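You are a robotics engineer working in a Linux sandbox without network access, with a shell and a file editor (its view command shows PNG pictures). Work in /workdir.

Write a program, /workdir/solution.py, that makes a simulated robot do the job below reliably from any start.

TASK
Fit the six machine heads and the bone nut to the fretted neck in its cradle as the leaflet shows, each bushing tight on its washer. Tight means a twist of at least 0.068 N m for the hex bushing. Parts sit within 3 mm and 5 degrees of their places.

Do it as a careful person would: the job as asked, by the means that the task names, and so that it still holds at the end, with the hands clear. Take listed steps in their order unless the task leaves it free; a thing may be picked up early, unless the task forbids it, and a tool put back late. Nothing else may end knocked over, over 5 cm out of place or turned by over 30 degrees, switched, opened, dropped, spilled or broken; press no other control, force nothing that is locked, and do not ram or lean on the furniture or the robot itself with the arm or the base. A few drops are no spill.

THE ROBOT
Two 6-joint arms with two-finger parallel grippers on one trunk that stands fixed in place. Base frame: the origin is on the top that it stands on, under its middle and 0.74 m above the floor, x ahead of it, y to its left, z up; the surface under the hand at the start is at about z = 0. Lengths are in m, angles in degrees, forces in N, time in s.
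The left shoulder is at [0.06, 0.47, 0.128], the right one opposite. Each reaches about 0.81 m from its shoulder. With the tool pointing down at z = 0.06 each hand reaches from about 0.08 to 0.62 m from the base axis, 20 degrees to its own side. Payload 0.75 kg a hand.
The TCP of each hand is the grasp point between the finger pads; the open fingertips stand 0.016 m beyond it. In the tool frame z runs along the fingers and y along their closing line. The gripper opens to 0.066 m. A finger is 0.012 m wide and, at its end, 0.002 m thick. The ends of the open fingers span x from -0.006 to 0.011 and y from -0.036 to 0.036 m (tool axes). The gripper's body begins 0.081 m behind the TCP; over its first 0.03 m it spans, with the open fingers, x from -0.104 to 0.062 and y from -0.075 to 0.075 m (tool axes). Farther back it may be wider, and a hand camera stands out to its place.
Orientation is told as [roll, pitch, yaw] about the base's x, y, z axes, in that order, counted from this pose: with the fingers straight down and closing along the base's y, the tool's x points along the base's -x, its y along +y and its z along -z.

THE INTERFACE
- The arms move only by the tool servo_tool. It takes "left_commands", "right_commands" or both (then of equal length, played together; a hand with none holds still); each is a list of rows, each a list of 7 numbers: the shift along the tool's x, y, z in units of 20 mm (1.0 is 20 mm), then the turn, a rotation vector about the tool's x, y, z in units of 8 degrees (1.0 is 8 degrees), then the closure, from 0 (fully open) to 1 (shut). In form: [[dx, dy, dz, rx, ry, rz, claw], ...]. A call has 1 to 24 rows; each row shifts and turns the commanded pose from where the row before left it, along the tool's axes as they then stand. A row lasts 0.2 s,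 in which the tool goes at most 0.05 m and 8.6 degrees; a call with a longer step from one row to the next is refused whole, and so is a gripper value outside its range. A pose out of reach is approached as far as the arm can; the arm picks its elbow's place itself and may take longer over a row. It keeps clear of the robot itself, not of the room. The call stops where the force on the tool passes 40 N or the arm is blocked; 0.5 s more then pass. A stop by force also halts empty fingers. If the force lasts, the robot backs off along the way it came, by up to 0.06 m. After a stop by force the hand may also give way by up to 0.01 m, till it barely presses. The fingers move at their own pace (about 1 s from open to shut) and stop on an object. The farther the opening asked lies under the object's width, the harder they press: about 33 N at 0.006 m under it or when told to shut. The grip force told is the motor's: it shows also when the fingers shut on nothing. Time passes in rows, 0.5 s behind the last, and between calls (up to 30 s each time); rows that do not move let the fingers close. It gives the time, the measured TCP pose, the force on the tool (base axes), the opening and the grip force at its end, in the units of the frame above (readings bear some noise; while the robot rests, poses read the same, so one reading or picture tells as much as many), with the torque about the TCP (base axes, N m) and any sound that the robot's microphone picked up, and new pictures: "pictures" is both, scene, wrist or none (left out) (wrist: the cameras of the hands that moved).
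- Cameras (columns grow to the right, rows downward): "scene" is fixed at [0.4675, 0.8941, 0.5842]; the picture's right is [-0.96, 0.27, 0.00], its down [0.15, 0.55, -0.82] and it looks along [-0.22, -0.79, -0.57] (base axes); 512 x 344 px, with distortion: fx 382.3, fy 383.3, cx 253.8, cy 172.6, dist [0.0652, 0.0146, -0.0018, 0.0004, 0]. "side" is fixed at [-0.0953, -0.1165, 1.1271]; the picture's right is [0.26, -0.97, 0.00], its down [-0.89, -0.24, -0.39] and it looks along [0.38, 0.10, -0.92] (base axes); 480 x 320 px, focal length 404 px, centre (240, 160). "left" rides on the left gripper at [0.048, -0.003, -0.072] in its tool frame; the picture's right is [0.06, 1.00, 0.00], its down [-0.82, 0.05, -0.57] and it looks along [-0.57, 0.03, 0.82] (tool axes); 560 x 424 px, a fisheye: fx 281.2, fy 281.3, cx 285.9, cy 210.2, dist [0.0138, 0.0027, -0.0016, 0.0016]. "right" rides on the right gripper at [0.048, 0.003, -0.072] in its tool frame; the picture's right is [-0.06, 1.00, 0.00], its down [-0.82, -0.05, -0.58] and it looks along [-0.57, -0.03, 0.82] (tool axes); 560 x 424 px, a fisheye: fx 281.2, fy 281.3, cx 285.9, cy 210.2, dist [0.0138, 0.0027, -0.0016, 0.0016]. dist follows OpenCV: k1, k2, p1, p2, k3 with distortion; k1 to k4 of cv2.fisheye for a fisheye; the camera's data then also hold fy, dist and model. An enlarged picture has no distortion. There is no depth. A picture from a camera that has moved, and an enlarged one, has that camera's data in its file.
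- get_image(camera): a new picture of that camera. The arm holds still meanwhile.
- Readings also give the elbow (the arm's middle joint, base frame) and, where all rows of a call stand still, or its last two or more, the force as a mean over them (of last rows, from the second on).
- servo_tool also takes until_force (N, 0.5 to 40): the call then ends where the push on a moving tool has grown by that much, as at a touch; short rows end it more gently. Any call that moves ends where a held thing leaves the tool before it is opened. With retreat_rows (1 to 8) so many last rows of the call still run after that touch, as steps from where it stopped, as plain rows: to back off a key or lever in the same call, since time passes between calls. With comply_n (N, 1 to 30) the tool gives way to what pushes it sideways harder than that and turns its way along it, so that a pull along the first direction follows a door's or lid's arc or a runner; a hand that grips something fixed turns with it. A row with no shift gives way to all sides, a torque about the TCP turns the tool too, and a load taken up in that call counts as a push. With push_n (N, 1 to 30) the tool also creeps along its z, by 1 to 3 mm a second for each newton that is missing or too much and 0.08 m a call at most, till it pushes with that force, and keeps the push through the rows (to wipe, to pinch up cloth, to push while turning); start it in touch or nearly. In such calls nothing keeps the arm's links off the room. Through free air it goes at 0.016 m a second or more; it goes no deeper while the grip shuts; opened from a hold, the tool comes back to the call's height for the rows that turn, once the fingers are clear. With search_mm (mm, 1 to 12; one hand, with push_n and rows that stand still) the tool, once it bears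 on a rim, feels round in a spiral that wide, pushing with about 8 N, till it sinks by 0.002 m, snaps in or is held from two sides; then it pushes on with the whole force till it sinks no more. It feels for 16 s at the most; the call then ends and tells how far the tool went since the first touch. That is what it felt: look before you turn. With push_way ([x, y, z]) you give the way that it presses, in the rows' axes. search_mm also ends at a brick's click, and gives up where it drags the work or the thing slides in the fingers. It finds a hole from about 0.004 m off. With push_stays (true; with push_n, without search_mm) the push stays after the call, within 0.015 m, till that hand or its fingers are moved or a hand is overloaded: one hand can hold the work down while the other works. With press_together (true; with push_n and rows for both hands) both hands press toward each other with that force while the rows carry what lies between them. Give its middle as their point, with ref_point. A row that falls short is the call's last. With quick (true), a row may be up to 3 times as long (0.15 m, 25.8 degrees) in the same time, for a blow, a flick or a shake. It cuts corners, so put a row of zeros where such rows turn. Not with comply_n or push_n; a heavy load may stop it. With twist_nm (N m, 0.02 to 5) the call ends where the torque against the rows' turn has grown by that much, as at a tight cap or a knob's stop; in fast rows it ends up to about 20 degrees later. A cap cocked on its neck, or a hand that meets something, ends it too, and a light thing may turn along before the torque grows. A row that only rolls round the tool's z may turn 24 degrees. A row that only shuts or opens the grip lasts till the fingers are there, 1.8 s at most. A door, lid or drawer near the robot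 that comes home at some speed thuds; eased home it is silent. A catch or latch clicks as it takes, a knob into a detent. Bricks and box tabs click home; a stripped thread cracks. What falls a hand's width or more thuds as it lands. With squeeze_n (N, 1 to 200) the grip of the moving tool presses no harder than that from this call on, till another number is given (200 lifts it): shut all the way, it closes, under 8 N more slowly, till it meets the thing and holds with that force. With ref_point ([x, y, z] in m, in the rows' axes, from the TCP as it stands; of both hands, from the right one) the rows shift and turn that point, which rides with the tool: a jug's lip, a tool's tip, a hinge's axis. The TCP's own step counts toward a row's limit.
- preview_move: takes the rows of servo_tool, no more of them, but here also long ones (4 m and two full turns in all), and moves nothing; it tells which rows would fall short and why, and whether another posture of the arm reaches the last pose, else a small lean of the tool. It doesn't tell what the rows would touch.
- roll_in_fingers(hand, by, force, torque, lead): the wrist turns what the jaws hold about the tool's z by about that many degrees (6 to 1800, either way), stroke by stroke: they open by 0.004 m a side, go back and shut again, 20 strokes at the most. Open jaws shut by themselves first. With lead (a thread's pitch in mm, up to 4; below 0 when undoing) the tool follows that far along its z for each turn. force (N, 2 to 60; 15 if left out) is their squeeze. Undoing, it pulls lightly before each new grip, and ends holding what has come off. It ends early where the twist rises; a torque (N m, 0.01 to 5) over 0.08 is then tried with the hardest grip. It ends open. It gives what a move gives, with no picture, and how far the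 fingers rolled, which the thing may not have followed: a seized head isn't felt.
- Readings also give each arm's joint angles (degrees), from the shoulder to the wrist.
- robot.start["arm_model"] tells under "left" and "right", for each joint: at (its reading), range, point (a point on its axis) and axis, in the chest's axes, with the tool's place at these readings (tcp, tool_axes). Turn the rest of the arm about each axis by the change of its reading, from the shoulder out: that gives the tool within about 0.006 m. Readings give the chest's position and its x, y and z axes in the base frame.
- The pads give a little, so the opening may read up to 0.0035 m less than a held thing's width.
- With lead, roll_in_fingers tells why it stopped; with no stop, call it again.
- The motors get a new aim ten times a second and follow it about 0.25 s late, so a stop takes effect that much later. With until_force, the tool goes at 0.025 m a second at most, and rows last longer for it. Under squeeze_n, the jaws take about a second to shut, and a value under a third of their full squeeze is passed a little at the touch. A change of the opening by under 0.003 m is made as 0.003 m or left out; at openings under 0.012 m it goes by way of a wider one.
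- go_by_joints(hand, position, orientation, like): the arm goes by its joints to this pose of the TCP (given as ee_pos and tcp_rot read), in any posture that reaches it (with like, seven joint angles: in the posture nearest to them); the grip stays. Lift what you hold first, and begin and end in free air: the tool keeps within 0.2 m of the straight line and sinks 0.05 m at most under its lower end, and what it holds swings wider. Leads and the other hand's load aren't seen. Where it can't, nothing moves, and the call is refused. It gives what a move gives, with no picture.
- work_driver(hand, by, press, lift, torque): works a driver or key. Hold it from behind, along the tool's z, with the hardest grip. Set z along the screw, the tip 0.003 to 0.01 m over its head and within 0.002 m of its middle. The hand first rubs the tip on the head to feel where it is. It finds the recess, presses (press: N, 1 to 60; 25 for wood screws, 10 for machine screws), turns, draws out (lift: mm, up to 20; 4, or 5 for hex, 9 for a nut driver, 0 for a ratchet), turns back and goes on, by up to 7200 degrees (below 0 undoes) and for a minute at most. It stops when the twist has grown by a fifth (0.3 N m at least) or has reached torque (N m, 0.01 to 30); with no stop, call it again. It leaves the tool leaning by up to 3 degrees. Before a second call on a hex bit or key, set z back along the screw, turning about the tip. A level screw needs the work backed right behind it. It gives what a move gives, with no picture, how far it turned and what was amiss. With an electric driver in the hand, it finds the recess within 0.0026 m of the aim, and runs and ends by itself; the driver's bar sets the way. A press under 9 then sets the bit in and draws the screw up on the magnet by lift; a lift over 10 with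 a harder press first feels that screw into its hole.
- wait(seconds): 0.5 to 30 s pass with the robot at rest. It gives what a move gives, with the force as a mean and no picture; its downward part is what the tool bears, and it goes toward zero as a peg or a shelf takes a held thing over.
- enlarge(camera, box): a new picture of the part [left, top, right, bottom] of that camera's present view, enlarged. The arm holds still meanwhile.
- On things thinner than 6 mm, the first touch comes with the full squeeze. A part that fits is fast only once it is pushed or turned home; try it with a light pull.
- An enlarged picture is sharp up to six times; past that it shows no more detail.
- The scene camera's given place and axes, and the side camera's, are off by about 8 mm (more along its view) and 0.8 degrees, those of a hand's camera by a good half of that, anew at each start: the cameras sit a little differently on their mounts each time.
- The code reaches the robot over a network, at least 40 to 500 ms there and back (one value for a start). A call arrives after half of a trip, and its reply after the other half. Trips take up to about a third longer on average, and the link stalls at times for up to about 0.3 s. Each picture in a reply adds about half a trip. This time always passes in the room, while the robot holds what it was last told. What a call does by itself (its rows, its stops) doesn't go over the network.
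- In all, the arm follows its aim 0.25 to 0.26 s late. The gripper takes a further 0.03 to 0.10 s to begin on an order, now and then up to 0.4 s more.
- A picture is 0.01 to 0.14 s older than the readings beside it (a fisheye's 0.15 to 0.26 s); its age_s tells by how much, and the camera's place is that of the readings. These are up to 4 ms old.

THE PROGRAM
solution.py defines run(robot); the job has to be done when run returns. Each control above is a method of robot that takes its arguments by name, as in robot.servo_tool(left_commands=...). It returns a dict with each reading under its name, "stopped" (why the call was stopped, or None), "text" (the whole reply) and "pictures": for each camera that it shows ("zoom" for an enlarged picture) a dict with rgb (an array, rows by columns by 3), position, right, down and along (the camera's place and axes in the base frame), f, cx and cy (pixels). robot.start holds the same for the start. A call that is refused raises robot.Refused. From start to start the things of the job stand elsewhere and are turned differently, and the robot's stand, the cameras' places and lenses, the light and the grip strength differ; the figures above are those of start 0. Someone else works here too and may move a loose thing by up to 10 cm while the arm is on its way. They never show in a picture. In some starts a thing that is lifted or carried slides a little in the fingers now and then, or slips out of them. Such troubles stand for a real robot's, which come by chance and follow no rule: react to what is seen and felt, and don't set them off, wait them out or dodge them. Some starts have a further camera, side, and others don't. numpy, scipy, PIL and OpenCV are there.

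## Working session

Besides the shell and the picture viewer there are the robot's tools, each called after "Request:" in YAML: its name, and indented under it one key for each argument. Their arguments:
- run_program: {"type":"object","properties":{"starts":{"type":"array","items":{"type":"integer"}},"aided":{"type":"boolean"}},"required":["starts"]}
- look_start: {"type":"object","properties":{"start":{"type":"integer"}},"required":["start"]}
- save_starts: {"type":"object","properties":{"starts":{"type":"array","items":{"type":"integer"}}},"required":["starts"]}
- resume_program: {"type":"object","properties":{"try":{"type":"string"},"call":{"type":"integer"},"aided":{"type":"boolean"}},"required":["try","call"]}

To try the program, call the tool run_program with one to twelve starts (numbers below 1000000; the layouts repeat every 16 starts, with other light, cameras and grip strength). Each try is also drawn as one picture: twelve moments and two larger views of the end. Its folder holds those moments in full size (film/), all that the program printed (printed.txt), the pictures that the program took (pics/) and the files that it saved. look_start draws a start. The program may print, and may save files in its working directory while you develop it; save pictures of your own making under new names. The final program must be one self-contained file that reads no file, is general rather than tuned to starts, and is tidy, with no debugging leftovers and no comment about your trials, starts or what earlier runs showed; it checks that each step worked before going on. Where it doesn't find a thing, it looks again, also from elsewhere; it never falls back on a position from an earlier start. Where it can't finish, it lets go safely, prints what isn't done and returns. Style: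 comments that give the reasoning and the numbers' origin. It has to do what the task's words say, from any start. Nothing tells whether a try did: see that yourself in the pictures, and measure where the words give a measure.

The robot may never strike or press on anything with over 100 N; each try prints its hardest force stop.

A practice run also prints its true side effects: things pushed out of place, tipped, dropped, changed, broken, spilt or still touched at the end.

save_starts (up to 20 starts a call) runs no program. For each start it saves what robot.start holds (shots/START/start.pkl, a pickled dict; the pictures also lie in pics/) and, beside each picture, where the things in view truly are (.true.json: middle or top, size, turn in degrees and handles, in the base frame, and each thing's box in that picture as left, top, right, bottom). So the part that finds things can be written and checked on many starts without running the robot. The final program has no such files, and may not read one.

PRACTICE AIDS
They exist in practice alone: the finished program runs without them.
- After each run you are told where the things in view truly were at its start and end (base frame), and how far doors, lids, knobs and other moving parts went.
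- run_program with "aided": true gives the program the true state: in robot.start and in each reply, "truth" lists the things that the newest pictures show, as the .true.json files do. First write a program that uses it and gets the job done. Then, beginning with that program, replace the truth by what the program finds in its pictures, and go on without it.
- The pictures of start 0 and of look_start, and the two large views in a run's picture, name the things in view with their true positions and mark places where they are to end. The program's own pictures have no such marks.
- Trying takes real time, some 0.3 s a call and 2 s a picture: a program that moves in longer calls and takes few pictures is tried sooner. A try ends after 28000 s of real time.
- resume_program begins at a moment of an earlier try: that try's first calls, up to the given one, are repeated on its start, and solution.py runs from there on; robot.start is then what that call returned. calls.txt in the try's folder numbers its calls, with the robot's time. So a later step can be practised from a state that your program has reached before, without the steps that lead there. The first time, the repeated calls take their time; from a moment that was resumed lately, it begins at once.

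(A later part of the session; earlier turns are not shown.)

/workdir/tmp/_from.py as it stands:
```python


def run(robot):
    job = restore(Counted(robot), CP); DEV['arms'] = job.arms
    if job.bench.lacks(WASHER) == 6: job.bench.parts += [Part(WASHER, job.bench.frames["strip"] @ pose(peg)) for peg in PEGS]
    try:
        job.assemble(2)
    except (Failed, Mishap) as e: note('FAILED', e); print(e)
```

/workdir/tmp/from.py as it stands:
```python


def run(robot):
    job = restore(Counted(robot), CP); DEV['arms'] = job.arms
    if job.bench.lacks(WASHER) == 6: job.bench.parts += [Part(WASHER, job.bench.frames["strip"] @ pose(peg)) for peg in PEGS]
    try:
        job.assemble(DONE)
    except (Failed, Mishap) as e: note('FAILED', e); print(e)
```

```bash
cd /workdir; ls dev tmp runs; wc -l dev/*.py; cat mk.sh from.sh res.sh
```

```text
dev:
a_base.py
b_vision.py
c_arm.py
d_parts.py
dbg.py
e_calib.py
f_find.py
g_bench.py
h_plan.py
i_hands.py
j_job.py
kin.py
mont.py
show.py
y_note.py

runs:
002_start1
003_start0
004_start0
005_start0
005_start1
005_start2
005_start3
006_start0
007_start1
007_start2
007_start3
007_start4
007_start5
007_start6
008_start2
008_start3
009_start2
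009_start3
010_start2
011_start0
011_start1
011_start4
011_start7
011_start8
011_start9
012_start10
012_start11
012_start8
013_start10
013_start12
013_start13
014_start10
015_start10
016_start10
017_start10
018_start10
019_start10
020_start13

tmp:
_cp.py
_from.py
a.png
a.py
b.png
c.png
cal.pkl
cal.py
cal2.py
cal3.pkl
cap.py
exp1.py
exp10.py
exp2.py
exp3.py
exp4.py
exp5.py
exp6.py
exp7.py
exp8.py
exp9.py
from.py
full.py
geo1.py
geo2.py
geo3.py
geo4.py
geo5.py
geo6.py
geo7.py
hs.pkl
lag.pkl
lag.py
lag2.py
m_scene0.png
m_scene1.png
m_side0.png
m_side1.png
plan.py
t1.py
   81 dev/a_base.py
  330 dev/b_vision.py
  196 dev/c_arm.py
  142 dev/d_parts.py
   69 dev/dbg.py
   45 dev/e_calib.py
  165 dev/f_find.py
  125 dev/g_bench.py
   79 dev/h_plan.py
  215 dev/i_hands.py
  264 dev/j_job.py
   33 dev/kin.py
   10 dev/mont.py
    6 dev/show.py
   84 dev/y_note.py
 1844 total
#!/bin/bash
cd /workdir; cat dev/[a-y]_*.py $1 > solution.py; python3 -c "import ast;ast.parse(open('solution.py').read())"
#!/bin/bash
# from.sh RUN CHECKPOINT
cd /workdir; case $2 in survey) n=1;; heads) n=2;; neck) n=3;; washers) n=4;; bushings) n=5;; esac
sed "s/DONE/$n/" tmp/from.py > tmp/_from.py; ./res.sh $1 $2 tmp/_from.py
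#!/bin/bash
# res.sh RUN CHECKPOINT exp.py : solution.py with the checkpoint embedded as CP
cd /workdir; python3 -c "
import base64,sys
print('\nimport base64\nCP=base64.b64decode(%r)'%base64.b64encode(open('runs/$1/cp_$2.pkl','rb').read()))" > tmp/_cp.py
cat dev/[a-y]_*.py tmp/_cp.py $3 > solution.py; python3 -c "import ast;ast.parse(open('solution.py').read())"; grep "CHECKPOINT $2" runs/$1/log.txt
```

```bash
cd /workdir; cat dev/a_base.py dev/b_vision.py
```

```text
import copy
import functools
import itertools

import cv2
import numpy as np
from scipy.optimize import least_squares
from scipy.spatial import ConvexHull
from scipy.spatial.transform import Rotation

# Lengths are in mm and poses are 4 x 4 matrices throughout; only the calls to the robot use metres.
X, Y, Z = np.eye(3)
DOWN = np.diag([-1.0, 1.0, -1.0])  # the tool's axes at roll = pitch = yaw = 0


class Failed(Exception):
    """A step that cannot be done."""


class Mishap(Exception):
    """An attempt that went wrong; the step can be tried again."""


def unit(v):
    return np.asarray(v, float) / np.linalg.norm(v)


def turn(axis, degrees=None):
    """Rotation matrix about an axis, or from a rotation vector in radians."""
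    vector = np.asarray(axis, float) if degrees is None else unit(axis) * np.radians(degrees)
    return cv2.Rodrigues(vector)[0]


def turn_vector(rotation):
    return Rotation.from_matrix(rotation).as_rotvec()


def pose(place=(0, 0, 0), rotation=np.eye(3)):
    result = np.eye(4)
    result[:3, :3], result[:3, 3] = rotation, place
    return result


def inverse(frame):
    return pose(-frame[:3, :3].T @ frame[:3, 3], frame[:3, :3].T)


def apply(frame, points):
    return np.asarray(points, float) @ frame[:3, :3].T + frame[:3, 3]


def shifted(frame, shift):
    return pose(frame[:3, 3] + shift, frame[:3, :3])


def square_up(rotation):
    u, _, v = np.linalg.svd(rotation)
    return u @ v


def between(a, b, part):
    swing = turn_vector(b[:3, :3] @ a[:3, :3].T)
    return pose(a[:3, 3] + part * (b[:3, 3] - a[:3, 3]), turn(swing * part) @ a[:3, :3])


def gap(a, b):
    """Distance and angle (degrees) between two poses."""
    return np.linalg.norm(a[:3, 3] - b[:3, 3]), np.degrees(np.linalg.norm(turn_vector(a[:3, :3] @ b[:3, :3].T)))


def heading(vector):
    return np.degrees(np.arctan2(vector[1], vector[0]))


def wrap(degrees, period=360.0):
    return (degrees + period / 2) % period - period / 2


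def tool_axes(yaw, lean=0.0):
    """Fingers down, the camera looking toward the heading yaw; a positive lean swings the fingertips that way."""
    return turn(Z, yaw) @ turn(Y, -lean) @ DOWN


# ---------------------------------------------------------------- pictures and shapes

class View:
    """One picture with its lens, and the camera's pose in the frame that the caller works in."""

    def __init__(self, picture, frame=None):
        self.rgb = np.asarray(picture["rgb"])
        self.told = pose(1000 * np.asarray(picture["position"]),
                         square_up(np.array([picture["right"], picture["down"], picture["along"]]).T))
        self.frame = self.told if frame is None else frame
        self.focal = np.array([picture["f"], picture.get("fy", picture["f"])])
        self.centre = np.array([picture["cx"], picture["cy"]])
        self.fisheye = picture.get("model") == "fisheye"
        self.dist = np.asarray(picture.get("dist", np.zeros(4)), float)
        self.size = np.array(self.rgb.shape[1::-1])
        self.blurred, self.sloped = {}, {}

    def pixels(self, local):
        """Pixels of points given in the camera's own axes."""
        local = np.asarray(local, float)
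        if self.fisheye:
            side = np.hypot(local[..., 0], local[..., 1]) + 1e-9
            angle = np.arctan2(side, local[..., 2])
            flat = local[..., :2] * (angle * np.polyval(np.r_[self.dist[::-1], 1], angle ** 2) / side)[..., None]
        else:
            flat = local[..., :2] / np.maximum(local[..., 2:], 1e-3)
        return flat * self.focal + self.centre

    def project(self, points):
        return self.pixels(apply(inverse(self.frame), points))

    def rays(self, pixels):
        flat = (np.asarray(pixels, float) - self.centre) / self.focal
        if self.fisheye:
            bent = np.linalg.norm(flat, axis=-1, keepdims=True) + 1e-9
            angle = bent
            for _ in range(4):
                angle = bent / np.polyval(np.r_[self.dist[::-1], 1], angle ** 2)
            local = np.concatenate([flat / bent * np.sin(angle), np.cos(angle)], axis=-1)
        else:
            local = np.concatenate([flat, np.ones_like(flat[..., :1])], axis=-1)
        return local / np.linalg.norm(local, axis=-1, keepdims=True) @ self.frame[:3, :3].T

    def on_level(self, pixels, height):
        rays, eye = self.rays(pixels), self.frame[:3, 3]
        return eye + rays * (height - eye[2]) / np.minimum(rays[..., 2:], -1e-3)

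    def holds(self, pixels, margin=0):
        return np.all((pixels >= margin) & (pixels <= self.size - 1 - margin), axis=-1)

    def tones(self, blur):
        """Log colours: an edge then has the same step under any exposure."""
        if blur not in self.blurred:
            self.blurred[blur] = cv2.GaussianBlur(np.log(self.rgb.astype(np.float32) + 25), (0, 0), blur)
        return self.blurred[blur]

    def slopes(self, blur):
        """The tones' slopes to the right and downward, scaled to the height of the step that makes them."""
        if blur not in self.sloped:
            self.sloped[blur] = [cv2.Sobel(self.tones(blur), cv2.CV_32F, dx, 1 - dx, scale=1.8 * np.hypot(blur, 1) / 8)
                                 for dx in (1, 0)]
        return self.sloped[blur]


def sample(image, pixels):
    pixels = np.asarray(pixels, np.float32)
    flat = pixels.reshape(pixels.shape[0], -1, 2)
    values = cv2.remap(image, flat[..., 0], flat[..., 1], cv2.INTER_LINEAR, borderMode=cv2.BORDER_REPLICATE)
    return values.reshape(pixels.shape[:-1] + image.shape[2:])


def circle(radius, height, at=(0, 0), sides=32):
    angle = np.arange(sides) * 2 * np.pi / sides
    return np.c_[at[0] + radius * np.cos(angle), at[1] + radius * np.sin(angle), np.full(sides, float(height))]


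def oblong(half_x, half_y, radius, height, at=(0, 0)):
    """Outline of a rectangle with rounded corners."""
    steps = np.linspace(0, np.pi / 2, 6) if radius else np.zeros(1)
    corners = [np.c_[sx * (half_x - radius) + radius * np.cos(steps + k * np.pi / 2),
                     sy * (half_y - radius) + radius * np.sin(steps + k * np.pi / 2)]
               for k, (sx, sy) in enumerate([(1, 1), (-1, 1), (-1, -1), (1, -1)])]
    outline = np.vstack(corners) + at
    return np.c_[outline, np.full(len(outline), float(height))]


class Solid:
    """The convex body between two outlines with equally many corners."""

    def __init__(self, low, high):
        self.low, self.high = np.asarray(low, float), np.asarray(high, float)
        self.middle = (self.low.mean(0) + self.high.mean(0)) / 2
        ahead = np.roll(self.low + self.high, -1, 0) - (self.low + self.high)
        normals = [np.cross(ahead, self.high - self.low)]
        normals += [np.cross(ring - ring.mean(0), np.roll(ring, -1, 0) - ring.mean(0)).sum(0)[None]
                    for ring in (self.low, self.high)]
        self.normals = np.vstack(normals)
        self.normals /= np.linalg.norm(self.normals, axis=1, keepdims=True)
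        anchors = np.vstack([self.low, self.low[:1], self.high[:1]])
        self.normals *= np.sign(np.sum((anchors - self.middle) * self.normals, axis=1))[:, None]
        self.limits = np.sum(anchors * self.normals, axis=1)

    def moved(self, frame):
        return Solid(apply(frame, self.low), apply(frame, self.high))

    def shrunk(self, by):
        smaller = copy.copy(self)
        smaller.limits = self.limits - by
        return smaller

    def hides(self, points, eye, grow=-0.03):
        """Which of the lines of sight from the points to the eye pass through the body."""
        room = self.limits + grow - points @ self.normals.T
        rate = (eye - points) @ self.normals.T
        reach = room / np.where(np.abs(rate) < 1e-9, 1e-9, rate)
        enter = np.where(rate <= -1e-9, reach, 0).max(1)
        leave = np.where(rate > -1e-9, reach, 1).min(1)
        return enter < leave

    def clearance(self, points):
        """A lower bound of the points' distance from the body, below 0 inside it."""
        return (points @ self.normals.T - self.limits).max(-1)

    def upright_edges(self, eye):
        """The edges between the outlines that show: sharp ones and those on the silhouette."""
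        sides, facing = self.normals[:-2], self.normals[:-2] @ eye > self.limits[:-2]
        sharp = np.sum(sides * np.roll(sides, 1, 0), axis=1) < np.cos(np.radians(28))
        chosen = sharp | (facing != np.roll(facing, 1))
        return np.stack([self.low[chosen], self.high[chosen]], axis=1)


def segments(line, closed=True):
    line = np.asarray(line, float)
    pairs = np.stack([line, np.roll(line, -1, 0)], axis=1)
    return pairs if closed else pairs[:-1]


class Shape:
    """What a part shows of itself: solids, which also hide what is behind them, and lines on their surface.

    Blocks only hide. A line may have a facing: it then shows only to an eye on that side.
    """

    def __init__(self, solids=(), lines=(), facings=(), blocks=()):
        self.solids, self.lines, self.facings, self.blocks = list(solids), list(lines), list(facings), list(blocks)

    def draw(self, pairs, facing=(0, 0, 0)):
        pairs = np.asarray(pairs, float).reshape(-1, 2, 3)
        self.lines.append(pairs)
        self.facings.append(np.broadcast_to(np.asarray(facing, float), (len(pairs), 3)))
        return self

    def stack(self, outlines, drawn=None):
        """Adds the solids between successive outlines; drawn tells which outlines are edges (all, if left out)."""
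        self.solids += [Solid(a, b) for a, b in zip(outlines, outlines[1:])]
        for k in range(len(outlines)) if drawn is None else drawn:
            self.draw(segments(outlines[k]))
        return self

    def hollow(self, outlines, skip=None):
        """Adds the outlines of a recess, from the rim down: each shows where the wall above it faces the eye."""
        for k, ring in enumerate(outlines):
            pairs = segments(ring)
            facing = np.zeros((len(pairs), 3))
            if k:
                facing = np.cross(pairs[:, 1] - pairs[:, 0], ring - outlines[k - 1])
                facing *= np.sign(np.sum(facing[:, :2] * (ring.mean(0) - pairs.mean(1))[:, :2], axis=1))[:, None]
            keep = np.ones(len(pairs), bool) if skip is None else ~skip(pairs)
            self.draw(pairs[keep], facing[keep])
        return self

    def moved(self, frame):
        return Shape([s.moved(frame) for s in self.solids], [apply(frame, line) for line in self.lines],
                     [facing @ frame[:3, :3].T for facing in self.facings], [s.moved(frame) for s in self.blocks])

    def __add__(self, other):
        return Shape(self.solids + other.solids, self.lines + other.lines, self.facings + other.facings,
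                     self.blocks + other.blocks)

    def bodies(self):
        return self.solids + self.blocks

    def corners(self):
        return np.vstack([line.reshape(-1, 3) for line in self.lines])

    def edges(self, eye, step):
        """Points about step apart on the edges that the eye sees, and the edges' directions there."""
        pairs = np.vstack(self.lines)
        pairs = pairs[np.sum(np.vstack(self.facings) * (eye - pairs[:, 0]), axis=1) >= 0]
        pairs = np.vstack([pairs] + [solid.upright_edges(eye) for solid in self.solids])
        along = pairs[:, 1] - pairs[:, 0]
        length = np.linalg.norm(along, axis=1) + 1e-9
        ends = np.cumsum(length)
        marks = np.arange(step / 2, ends[-1], step)
        index = np.searchsorted(ends, marks)
        points = pairs[index, 1] - along[index] * ((ends[index] - marks) / length[index])[:, None]
        seen = np.ones(len(points), bool)
        for solid in self.bodies():
            seen[seen] = ~solid.hides(points[seen], eye)
        return points[seen], (along / length[:, None])[index[seen]]


# ---------------------------------------------------------------- fitting a shape's edges to pictures

EDGE_STEP = 0.035  # the least step in log colour that counts as an edge; the grain makes about 0.01


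class Trace:
    """The visible edge points of a shape in one view, and the edges of the picture found across them."""

    def __init__(self, view, shape, frame, screens, spacing=7.0):
        self.view = view
        eye = view.frame[:3, 3]
        local_eye = apply(inverse(frame), eye)
        self.scale = view.focal[0] / np.linalg.norm(local_eye - shape.corners().mean(0))  # pixels a mm
        points, along = shape.edges(local_eye, spacing / self.scale)
        world = apply(frame, points)
        keep = view.holds(view.project(world), 4) & (apply(inverse(view.frame), world)[:, 2] > 20)
        for solid in screens:
            keep[keep] = ~solid.hides(world[keep], eye, grow=0.4)
        points, along, world = points[keep], along[keep], world[keep]
        self.pixels = view.project(world)
        tangent = view.project(apply(frame, points + 0.05 * along)) - self.pixels
        length = np.linalg.norm(tangent, axis=1)
        keep = length > 0.01 * self.scale  # an edge seen end on tells nothing
        self.points, self.pixels = points[keep], self.pixels[keep]
        self.tangent = tangent[keep] / length[keep, None]
        self.normal = self.tangent[:, ::-1] * [1, -1]

    def search(self, reach):
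        """Keeps the offsets and strengths of the four best edges within reach pixels across each point."""
        stride = max(0.5, reach / 16)
        blur = float(np.clip(round(stride * 2) / 2, 1.0, 3.0))
        offsets = np.arange(-18, 19) * stride
        spots = (self.pixels[:, None, None] + offsets[None, :, None, None] * self.normal[:, None, None]
                 + np.array([-2.5, 0, 2.5])[None, None, :, None] * self.tangent[:, None, None])
        profile = sample(self.view.tones(blur), spots).mean(2)
        slope = np.linalg.norm(profile[:, 2:] - profile[:, :-2], axis=2) / (2 * stride) * 1.8 * np.hypot(blur, 1)
        before, here, after = slope[:, :-2], slope[:, 1:-1], slope[:, 2:]
        peak = np.where((here >= before) & (here > after), here, 0)
        place = offsets[2:-2] + stride * np.clip((after - before) / (4 * here - 2 * before - 2 * after + 1e-9), -1, 1)
        best = np.argsort(-np.minimum(peak, 0.25) * np.exp(-(place / reach) ** 2) - 0.01 * peak, axis=1)[:, :4]
        self.offsets, self.strength = np.take_along_axis(place, best, 1), np.take_along_axis(peak, best, 1)

    def misses(self, frame, width):
        """Each point's distance in pixels from the edges within about width of it, and how much that counts.

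        Chamfers make parallel edges, so all near ones pull at first; as width shrinks, the nearest is left.
        """
        moved = np.sum((self.view.project(apply(frame, self.points)) - self.pixels) * self.normal, axis=1)
        miss = moved[:, None] - self.offsets
        pull = np.clip((self.strength - 0.5 * EDGE_STEP) / (4 * EDGE_STEP), 0, 1) * np.exp(-0.5 * (miss / width) ** 2)
        total = pull.sum(1) + 1e-9
        return np.sum(pull * miss, axis=1) / total, total / (total + 0.25)

    def rates(self, frame, pivot):
        """How the points' distances change with a shift of the part and a turn about the pivot."""
        world = apply(frame, self.points)
        here = self.view.project(world)
        shift = np.stack([np.sum((self.view.project(world + 0.01 * axis) - here) * self.normal, axis=1) / 0.01
                          for axis in (X, Y, Z)], axis=1)
        return np.c_[shift, np.cross(world - pivot, shift)]

    def best_shift(self, reach, steps=22):
        """The shift in the picture, up to reach pixels, that lays most points on edges, and their share."""
        stride = max(1.5, reach / steps)
        line = np.arange(-reach, reach + stride / 2, stride)
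        shifts = np.stack(np.meshgrid(line, line), axis=-1).reshape(-1, 2)
        some = slice(None, None, max(1, len(self.pixels) // 160))
        spots = self.pixels[some, None] + shifts[None]
        across = [sample(slope, spots) for slope in self.view.slopes(float(np.clip(round(stride), 1.0, 4.0)))]
        normal, tangent = self.normal[some, None], self.tangent[some, None]
        square = np.linalg.norm(across[0] * normal[..., :1] + across[1] * normal[..., 1:], axis=2)
        askew = np.linalg.norm(across[0] * tangent[..., :1] + across[1] * tangent[..., 1:], axis=2)
        score = (np.tanh(np.maximum(square - askew, 0) / (3 * EDGE_STEP)) * self.view.holds(spots)).mean(0)
        best = np.argmax(score * (1 - 0.15 * np.sum(shifts ** 2, axis=1) / reach ** 2))
        return shifts[best], score[best]


class Fit:
    def __init__(self, frame, share=0.0, count=0, spread=None):
        self.frame, self.share, self.count = frame, share, count
        self.spread = np.eye(6) * 1e4 if spread is None else spread  # covariance of shift and turn


def fit(views, shape, guess, slack, screens=None, hunt=0.0, reach=1.5, start=None):
    """The pose of a shape that lays its edges on those of the pictures.

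    slack: how far the guess may be off, as three mm and three degrees along the work axes.
    screens: for each view, the solids that may hide the shape. hunt, reach: mm of the coarse and the fine search.
    """
    screens = screens or [[] for _ in views]
    middle = shape.corners().mean(0)
    firmness = np.diag(1 / np.r_[slack[:3], np.radians(slack[3:])] ** 2)
    frame = guess if start is None else start
    if hunt:
        trace = Trace(views[0], shape, frame, screens[0])
        if len(trace.points) < 12:
            return Fit(frame)
        shift, _ = trace.best_shift(hunt * trace.scale)
        eye, spot = views[0].frame[:3, 3], trace.pixels.mean(0)
        frame = shifted(frame, (views[0].rays(spot + shift) - views[0].rays(spot))
                        * np.linalg.norm(apply(frame, trace.points.mean(0)) - eye))
    for stage in (1.0, 0.6, 0.35, 0.2, 0.1, 0.0):
        traces = [Trace(view, shape, frame, screen) for view, screen in zip(views, screens)]
        traces = [trace for trace in traces if len(trace.points) >= 6]
        if not traces:
            return Fit(frame)
        widths = [max(1.1, 0.6 * stage * reach * trace.scale) for trace in traces]
        for trace, width in zip(traces, widths):
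            trace.search(max(6.0, 3 * width))
        for _ in range(5):
            pivot = apply(frame, middle)
            off = np.r_[pivot - apply(guess, middle), turn_vector(frame[:3, :3] @ guess[:3, :3].T)]
            matrix, pull, near = firmness.copy(), firmness @ off, []
            for trace, width in zip(traces, widths):
                miss, weight = trace.misses(frame, width)
                near.append(weight / 0.8)
                # Neighbouring points err together, so each counts as if it were 1.4 widths unsure.
                weight = weight / (1.4 * width) ** 2
                rates = trace.rates(frame, pivot)
                matrix += rates.T @ (rates * weight[:, None])
                pull += rates.T @ (miss * weight)
            step = -1.3 * np.linalg.solve(matrix, pull)
            swing = turn(step[3:])
            frame = pose(pivot + step[:3] + swing @ (frame[:3, 3] - pivot), swing @ frame[:3, :3])
    near = np.concatenate(near)
    return Fit(frame, near.mean(), len(near), np.linalg.inv(matrix))
```

```bash
cd /workdir; cat dev/c_arm.py dev/d_parts.py
```

```text
# ---------------------------------------------------------------- the arms

OPEN = 66.0  # the gripper's widest opening
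ELBOW_LEAD = np.degrees(np.arctan2(60, 300))  # the elbow stands 60 mm ahead of the upper arm's 300 mm line
# The joints' ranges with some degrees to spare. The wrist only bends down, and keeps off its straight, singular pose.
LOWEST = np.array([-170.0, -95, 6, -130, 14, -168])
HIGHEST = np.array([170.0, 66, 170, 130, 122, 168])
# How many degrees friction makes each joint trail its command, from the waist to the roll (measured on the arm).
SLACK = np.array([0.15, 0.62, 0.43, 0.24, 0.29, 0.12])
STILL = np.zeros(6)


class Arm:
    """One arm. Its joints are waist, shoulder, elbow, forearm roll, wrist bend and tool roll, in degrees."""

    def __init__(self, robot, side):
        self.robot, self.side = robot, side
        model = robot.start["arm_model"][side]
        points = 1000 * np.array(model["point"])
        self.shoulder = points[1] + 1000 * np.array(robot.start["chest position"])
        self.upper, self.fore, self.hand = (np.linalg.norm(a - b) for a, b in (
            (points[3], points[1]), (points[5], points[3]), (1000 * np.array(model["tcp"]), points[5])))
        self.offsets = np.zeros(6)  # true joint angles less the read ones
        self.note(robot.start)
        self.lens = View(robot.start["pictures"][side])
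        self.eye = inverse(self.read) @ self.lens.told  # the camera in the tool's frame
        self.aim = self.joints.copy()  # where the command is believed to stand
        self.sides = np.zeros(6)  # the way that each joint went last
        self.claw = max(0.0, 1 - self.opening / OPEN)

    def note(self, reply):
        self.reply = reply
        axes = Rotation.from_euler("xyz", reply[self.side + "_tcp_rot"], degrees=True).as_matrix() @ DOWN
        self.read = pose(1000 * np.array(reply[self.side + "_ee_pos"]), axes)
        self.joints = self.angles(self.read)
        self.opening = 1000 * reply[self.side + "_grip_width"]
        self.force = np.array(reply[self.side + "_ft_force"])

    def links(self, joints):
        """The tool's pose, and each joint's axis and a point on it."""
        waist = turn(Z, joints[0])
        elbow = self.shoulder + self.upper * waist @ turn(Y, joints[1] + ELBOW_LEAD)[:, 2]
        forearm = waist @ turn(Y, joints[1] + joints[2])
        wrist = elbow + self.fore * forearm[:, 2]
        rolled = forearm @ turn(Z, joints[3])
        tool = rolled @ turn(Y, joints[4]) @ turn(Z, joints[5])
        axes = np.array([Z, waist[:, 1], waist[:, 1], forearm[:, 2], rolled[:, 1], tool[:, 2]])
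        return pose(wrist + self.hand * tool[:, 2], tool), axes, np.array([self.shoulder] * 2 + [elbow] + [wrist] * 3)

    def forward(self, joints):
        return self.links(joints)[0]

    def rates(self, joints, point):
        """The shift of a point of the hand and the hand's turn (radians) for one degree of each joint."""
        _, axes, points = self.links(joints)
        return np.radians(np.vstack([np.cross(axes, point - points).T, axes.T]))

    def angles(self, tool):
        """The joints for a pose of the tool; beyond its reach the elbow comes out straight, below its range."""
        wrist = tool[:3, 3] - self.hand * tool[:3, 2] - self.shoulder
        waist = heading(wrist)
        bend = np.arccos(np.clip((wrist @ wrist - self.upper ** 2 - self.fore ** 2) / (2 * self.upper * self.fore), -1, 1))
        upper = np.arctan2(np.hypot(*wrist[:2]), wrist[2]) - np.arctan2(self.fore * np.sin(bend), self.upper + self.fore * np.cos(bend))
        rest = (turn(Z, waist) @ turn(Y, np.degrees(upper + bend))).T @ tool[:3, :3]
        elbow = np.degrees(bend) + ELBOW_LEAD if bend > 0 else 0.0
        return np.array([waist, np.degrees(upper) - ELBOW_LEAD, elbow, heading(rest[:2, 2]),
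                         np.degrees(np.arccos(np.clip(rest[2, 2], -1, 1))), heading([-rest[2, 0], rest[2, 1]])])

    @property
    def tool(self):
        return self.forward(self.joints + self.offsets)

    def joints_for(self, tool):
        return self.angles(tool) - self.offsets

    def reaches(self, tool):
        joints = self.joints_for(tool)
        return bool(np.all((joints >= LOWEST) & (joints <= HIGHEST)))

    def call(self, rows, **options):
        """Plays rows of six numbers with the present claw, and tells why they stopped, if they did."""
        commands = {self.side + "_commands": [[*map(float, row), self.claw] for row in rows]}
        self.note(self.robot.servo_tool(**commands, **options))
        if self.reply["stopped"] or "push_n" in options:
            self.aim, self.sides = self.joints.copy(), np.zeros(6)
        return self.reply["stopped"]

    def send(self, path, rest=0, **options):
        """Leads the command through a list of joint angles, a row each, and then rests for some rows."""
        frames = [self.forward(joints) for joints in [self.aim, *path]]
        steps = [inverse(a) @ b for a, b in zip(frames, frames[1:])]
        rows = [np.r_[step[:3, 3] / 20, np.degrees(turn_vector(step[:3, :3])) / 8] for step in steps] + [STILL] * rest
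        for first in range(0, len(rows), 24):
            stop = self.call(rows[first:first + 24], **options)
            if stop:
                return stop
        self.aim = np.array([self.aim, *path][-1])
        return None

    def follow(self, tools, step=45.0, **options):
        """Moves the joints through poses of the tool in rows of step mm at most, leading each joint by its slack."""
        before, last, path, aim = self.joints, self.joints, [], self.aim
        for goal in map(self.joints_for, tools):
            self.sides = np.where(np.abs(goal - last) > 0.15, np.sign(goal - last), self.sides)
            lead = goal + SLACK * self.sides
            count = 1
            while True:
                part = np.linspace(aim, lead, count + 1)
                frames = [self.forward(joints) for joints in part]
                excess = max(np.max(np.divide(gap(a, b), (step, 8.3))) for a, b in zip(frames, frames[1:]))
                if excess <= 1:
                    break
                count = max(count + 1, int(count * excess))
            path += list(part[1:])
            last, aim = goal, lead
        stop = self.send(path, **options)
        if not stop:
            # Rows are relative, so errors in the belief would add up; but a joint that ran trails by just its slack.
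            self.aim = np.where(np.abs(self.joints - before) > 2, self.joints + SLACK * self.sides, self.aim)
        return stop

    def nudge(self, point, shift):
        """Shifts a point of the hand, given in the tool's frame, by the first three joints alone: the wrist's stick most."""
        rates = self.rates(self.joints + self.offsets, apply(self.tool, point))[:3]
        change = np.r_[np.linalg.solve(rates[:, :3], shift), 0, 0, 0]
        sides = np.where(np.abs(change) * np.linalg.norm(rates, axis=0) > 0.3, np.sign(change), self.sides)
        aim = self.aim + change + 0.5 * SLACK * (sides - self.sides)
        self.sides = sides
        return self.send(np.linspace(self.aim, aim, 2 + int(np.linalg.norm(shift) / 6))[1:])

    def settle(self, point, goal, wide, high, tries=8):
        """Brings a point of the hand within wide and high mm of the goal. Each try lands about 0.5 mm off, by chance."""
        for attempt in range(tries):
            miss, ease = goal - apply(self.tool, point), 1 + 0.06 * attempt
            if np.linalg.norm(miss[:2]) < wide * ease and abs(miss[2]) < high * ease:
                return None
            stop = self.nudge(point, 0.8 * miss)
            if stop:
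                return stop

    def roll(self, degrees, **options):
        """Turns the last joint alone, clockwise as the hand sees it; such a row may turn 24 degrees."""
        count = 1 + int(abs(degrees) / 24)
        self.aim[5] += degrees
        return self.call([[0, 0, 0, 0, 0, degrees / count / 8]] * count, **options)

    def twist(self):
        """The torque in N m with which the hand turns something clockwise."""
        return -np.dot(self.reply[self.side + "_ft_torque"], self.read[:3, 2])

    def strain(self, point):
        """How far the command lies beyond a point of the hand, not counting the slack: the hand presses about 1.3 N a mm."""
        lag = self.aim - self.joints
        return self.rates(self.joints + self.offsets, apply(self.tool, point))[:3] @ (lag - np.clip(lag, -SLACK, SLACK))

    def push(self, force):
        """Presses straight down for a moment."""
        return self.call([STILL] * 4, push_n=force, push_way=(-self.tool[2, :3]).tolist())

    def over(self, tool, point, height):
        """The pose with a point of the hand that much higher and the wrist's joints the same."""
        joints, goal = self.angles(tool), apply(tool, point) + Z * height
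        for _ in range(3):
            here = apply(self.forward(joints), point)
            joints[:3] += np.linalg.solve(self.rates(joints, here)[:3, :3], goal - here)
        return self.forward(joints)

    def set_opening(self, width, squeeze=200):
        self.claw = float(np.clip(1 - width / OPEN, 0, 1))
        self.call([STILL], squeeze_n=squeeze)

    def screens(self):
        """The fingers, as far as they stand in the camera's way."""
        return [solid.moved(self.tool) for solid in finger_solids(self.opening, 85)]

    def sights(self, point):
        """Whether a point shows in this hand's picture as it stands."""
        self.lens.frame = self.tool @ self.eye
        return bool(self.lens.holds(self.lens.project(point), 10))

    def look(self, point=None, radius=None):
        """The whole picture of this hand's camera, or an enlarged one of the ball about a point."""
        self.lens.frame = self.tool @ self.eye
        if point is None:
            return View(self.robot.get_image(camera=self.side)["pictures"][self.side], self.lens.frame)
        half = np.clip(radius / np.linalg.norm(point - self.lens.frame[:3, 3]) * self.lens.focal[0], 30, 150)
        middle = np.clip(self.lens.project(point), half, self.lens.size - half)
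        box = [int(corner) for corner in np.r_[middle - half, middle + half]]
        return View(self.robot.enlarge(camera=self.side, box=box)["pictures"]["zoom"], self.lens.frame)

    def viewpoint(self, point, distance, yaw, lean=0.0, off=15.0):
        """The tool's pose in which the camera sees the point from that far, off degrees ahead of the fingers' way."""
        axes = tool_axes(yaw, lean)
        return pose(point - axes @ (distance * turn(Y, -off)[:, 2] + self.eye[:3, 3]), axes)


# ---------------------------------------------------------------- the shapes, as measured in close-up pictures

TIP = 16.0  # the fingertips stand this far beyond the TCP
PAD = 3.75  # and their middle this far along the tool's x
NEST_TOP = 27.0
POSTS = [np.array([x, y, 0.0]) for y in (-40, 0, 40) for x in (-20, 20)]  # about the middle of the nest and of the holes


def finger_solids(opening, length):
    """The last mm of the fingers: 10 by 1.5 mm at the tip, wider and thicker farther up."""
    def outline(side, up):
        xs = (PAD - 5 - 0.361 * up, PAD + 5 + 0.19 * up)
        ys = (side * (opening / 2 - 0.12 + 0.106 * up), side * (opening / 2 + 1.37 + 0.476 * up))
        return [[xs[i], ys[k], TIP - up] for i, k in ((0, 0), (1, 0), (1, 1), (0, 1))]
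    return [Solid(outline(side, 0), outline(side, length)) for side in (-1, 1)]


def finger_shape(opening):
    solids = finger_solids(opening, 30)
    return Shape(solids).draw([segments(solid.low) for solid in solids])


def block_points(xs, ys, zs, step):
    lines = [np.linspace(low, high, 2 + int((high - low) / step)) for low, high in (xs, ys, zs)]
    points = np.stack(np.meshgrid(*lines), axis=-1).reshape(-1, 3)
    return points[((points == points.min(0)) | (points == points.max(0))).any(1)]


# The rail, the camera, the gripper's motor and the wrist, each with 5 mm to spare.
HAND_BODY = np.vstack([block_points(*spans, 18) for spans in (
    ((-38, 38), (-80, 80), (-103, -68)), ((33, 67), (-20, 20), (-105, -64)), ((-109, -35), (-31, 31), (-140, -90)),
    ((-40, 40), (-40, 40), (-250, -140)))])


@functools.lru_cache(None)
def hand_points(opening):
    """Points all over the hand at a whole number of mm of opening, closer together toward the fingertips."""
    points = [HAND_BODY]
    for up in (0.01, 2, 4, 7, 10, 14, 19, 25, 32, 40, 50, 61, 72):
        for finger in finger_solids(opening, up):
            low, high = finger.high.min(0), finger.high.max(0) + X * up / 7  # the fingers bulge toward the camera
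            points.append(block_points(*zip(low, high), 5 + up / 8))
    return np.unique(np.vstack(points), axis=0)


def head_shape():
    """Origin under the post; the button points along x."""
    shape = Shape().stack([oblong(11, 10, 3.2, 0), oblong(11, 10, 3.2, 9.75), oblong(9.8, 8.8, 2, 11)])
    post = [(4.7, 11), (4.7, 14.3), (3, 16.5), (3, 32.9), (2.25, 35), (3, 37), (3, 38.6), (2, 40)]
    shape.stack([circle(radius, height) for radius, height in post], drawn=[0, 7])
    shape.stack([oblong(7, 9, 5.2, 2.9, (30, -4)), oblong(7, 9, 5.2, 7, (30, -4)), oblong(6, 8, 4.2, 8, (30, -4))])
    stem = [circle(1.75, x, (-4, 5), 16)[:, [2, 0, 1]] for x in (11, 23)]
    return shape.stack(stem, drawn=[])


def bushing_shape():
    """Origin under the hex, which is 10 mm across its flats; the thread points along -z."""
    shape = Shape().stack([circle(5.77, 0, sides=6), circle(5.77, 4.5, sides=6)])
    shape.stack([circle(3.45, -8.45), circle(3.75, -8.15), circle(3.75, 0)], drawn=[0])
    return shape.draw(segments(circle(3.3, 4.55)))


def washer_shape():
    """Origin in the middle of its underside."""
    shape = Shape(blocks=[Solid(circle(7.4, 0.1), circle(6.5, 1.4))])
    return shape.draw([segments(circle(radius, height)) for radius, height in ((7.5, 0.1), (6.6, 1.5), (4.95, 1.5))])


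def nest_shape():
    """Origin in the middle of the nest's top, y toward the near end of the cradle."""
    shape = Shape().draw(segments(oblong(39, 66.1, 3.3, 0)))
    foot = segments(oblong(39, 66.1, 3.3, -13))
    shape.draw(foot, np.cross(foot[:, 1] - foot[:, 0], Z))
    for x, y, _ in POSTS:
        side = np.sign(x)
        groove = y - 4 * side

        def in_groove(pairs):
            return (np.abs(pairs[:, :, 1].mean(1) - groove) < 5) & (side * pairs[:, :, 0].mean(1) > 28)
        shape.hollow([oblong(11.7, 10.75, 2.7, height, (x, y)) for height in (-0.3, -5.4)], in_groove)
        shape.draw([[[31.7 * side, groove + d, -0.4], [39 * side, groove + d, -0.4]] for d in (-3.73, 3.73)])
    return shape.draw(segments([[-51.7, -200, -13.2], [-51.7, 86.8, -13.2], [51.7, 86.8, -13.2], [51.7, -200, -13.2]], False))


def ends_of(rows, height):
    """The outline of a body that is symmetric about y, from (half width, y) pairs."""
    return np.array([[x, y, height] for x, y in rows] + [[-x, y, height] for x, y in rows[::-1] if x], float)


def box(half_x, ys, zs):
    return Solid(*(ends_of([(half_x, y) for y in ys], z) for z in zs))


HEADSTOCK = [(22, -84), (26.9, -72), (35.3, -60), (36.3, 63.2), (22, 74.2), (0, 81)]
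HEADSTOCK_TOP, FRETBOARD_TOP = 14.0, 28.15
SLOT = np.array([0, -98.9, 24.1])  # the middle of the nut slot's floor; the slot is 5.67 mm wide
HEEL = -572.0


def neck_half_width(y):
    return np.interp(y, [HEEL, SLOT[1]], [28, 20.65])


def neck_shape():
    """Origin on the back, amid the six holes; y points to the headstock's tip."""
    top = ends_of(HEADSTOCK, HEADSTOCK_TOP)
    shape = Shape(blocks=[Solid(ends_of(HEADSTOCK[2:], 0), ends_of(HEADSTOCK[2:], HEADSTOCK_TOP - 0.1))])
    shape.draw(segments(top, False)).draw([segments(circle(5.05, HEADSTOCK_TOP, post)) for post in POSTS])
    for near, far in ((-89.85, -96.07), (-101.74, -150)):
        rows = [(neck_half_width(y), y) for y in (far, near)]
        shape.blocks.append(Solid(ends_of(rows, 22.5), ends_of(rows, FRETBOARD_TOP - 0.1)))
        shape.draw(segments(ends_of(rows, FRETBOARD_TOP), far > -100))
    return shape


def fretboard_shape(near, far):
    """The fretboard's edges and frets between two places along the neck; the scale is 648 mm."""
    shape = Shape().draw([[[side * neck_half_width(y), y, FRETBOARD_TOP] for y in (near, far)] for side in (-1, 1)])
    for y in -101.74 - 648 * (1 - 2 ** (-np.arange(1, 22) / 12)):
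        if far < y < near:
            shape.draw([[[side * (neck_half_width(y) - 1), y + d, FRETBOARD_TOP + 0.3] for side in (-1, 1)] for d in (-1.08, 1.08)])
    return shape


def nut_shape():
    """Origin in the middle of its underside, x along it; six string slots cross its top."""
    shape = Shape().stack([oblong(21, 2.49, 0.64, 0.3), oblong(21, 2.49, 0.64, 9.4)])
    return shape.draw([[[x + d, y, 9.95] for y in (-2.3, 2.3)] for x in np.arange(-17.5, 18, 7) for d in (-0.45, 0.45)], Z)


PEGS = [np.array([-19.85, y, 17.0]) for y in np.arange(-85, 86, 34)]  # where the washers rest on the strip


def strip_shape():
    return Shape().stack([oblong(38, 105, 1, 0), oblong(38, 105, 1, 8.06)])


def leaflet_shape():
    """Origin under the left end of its lower edge; it leans back along x."""
    return Shape().draw(segments([[0, -424, 4], [0, 0, 4], [147, 0, 266], [147, -424, 266]]))
```

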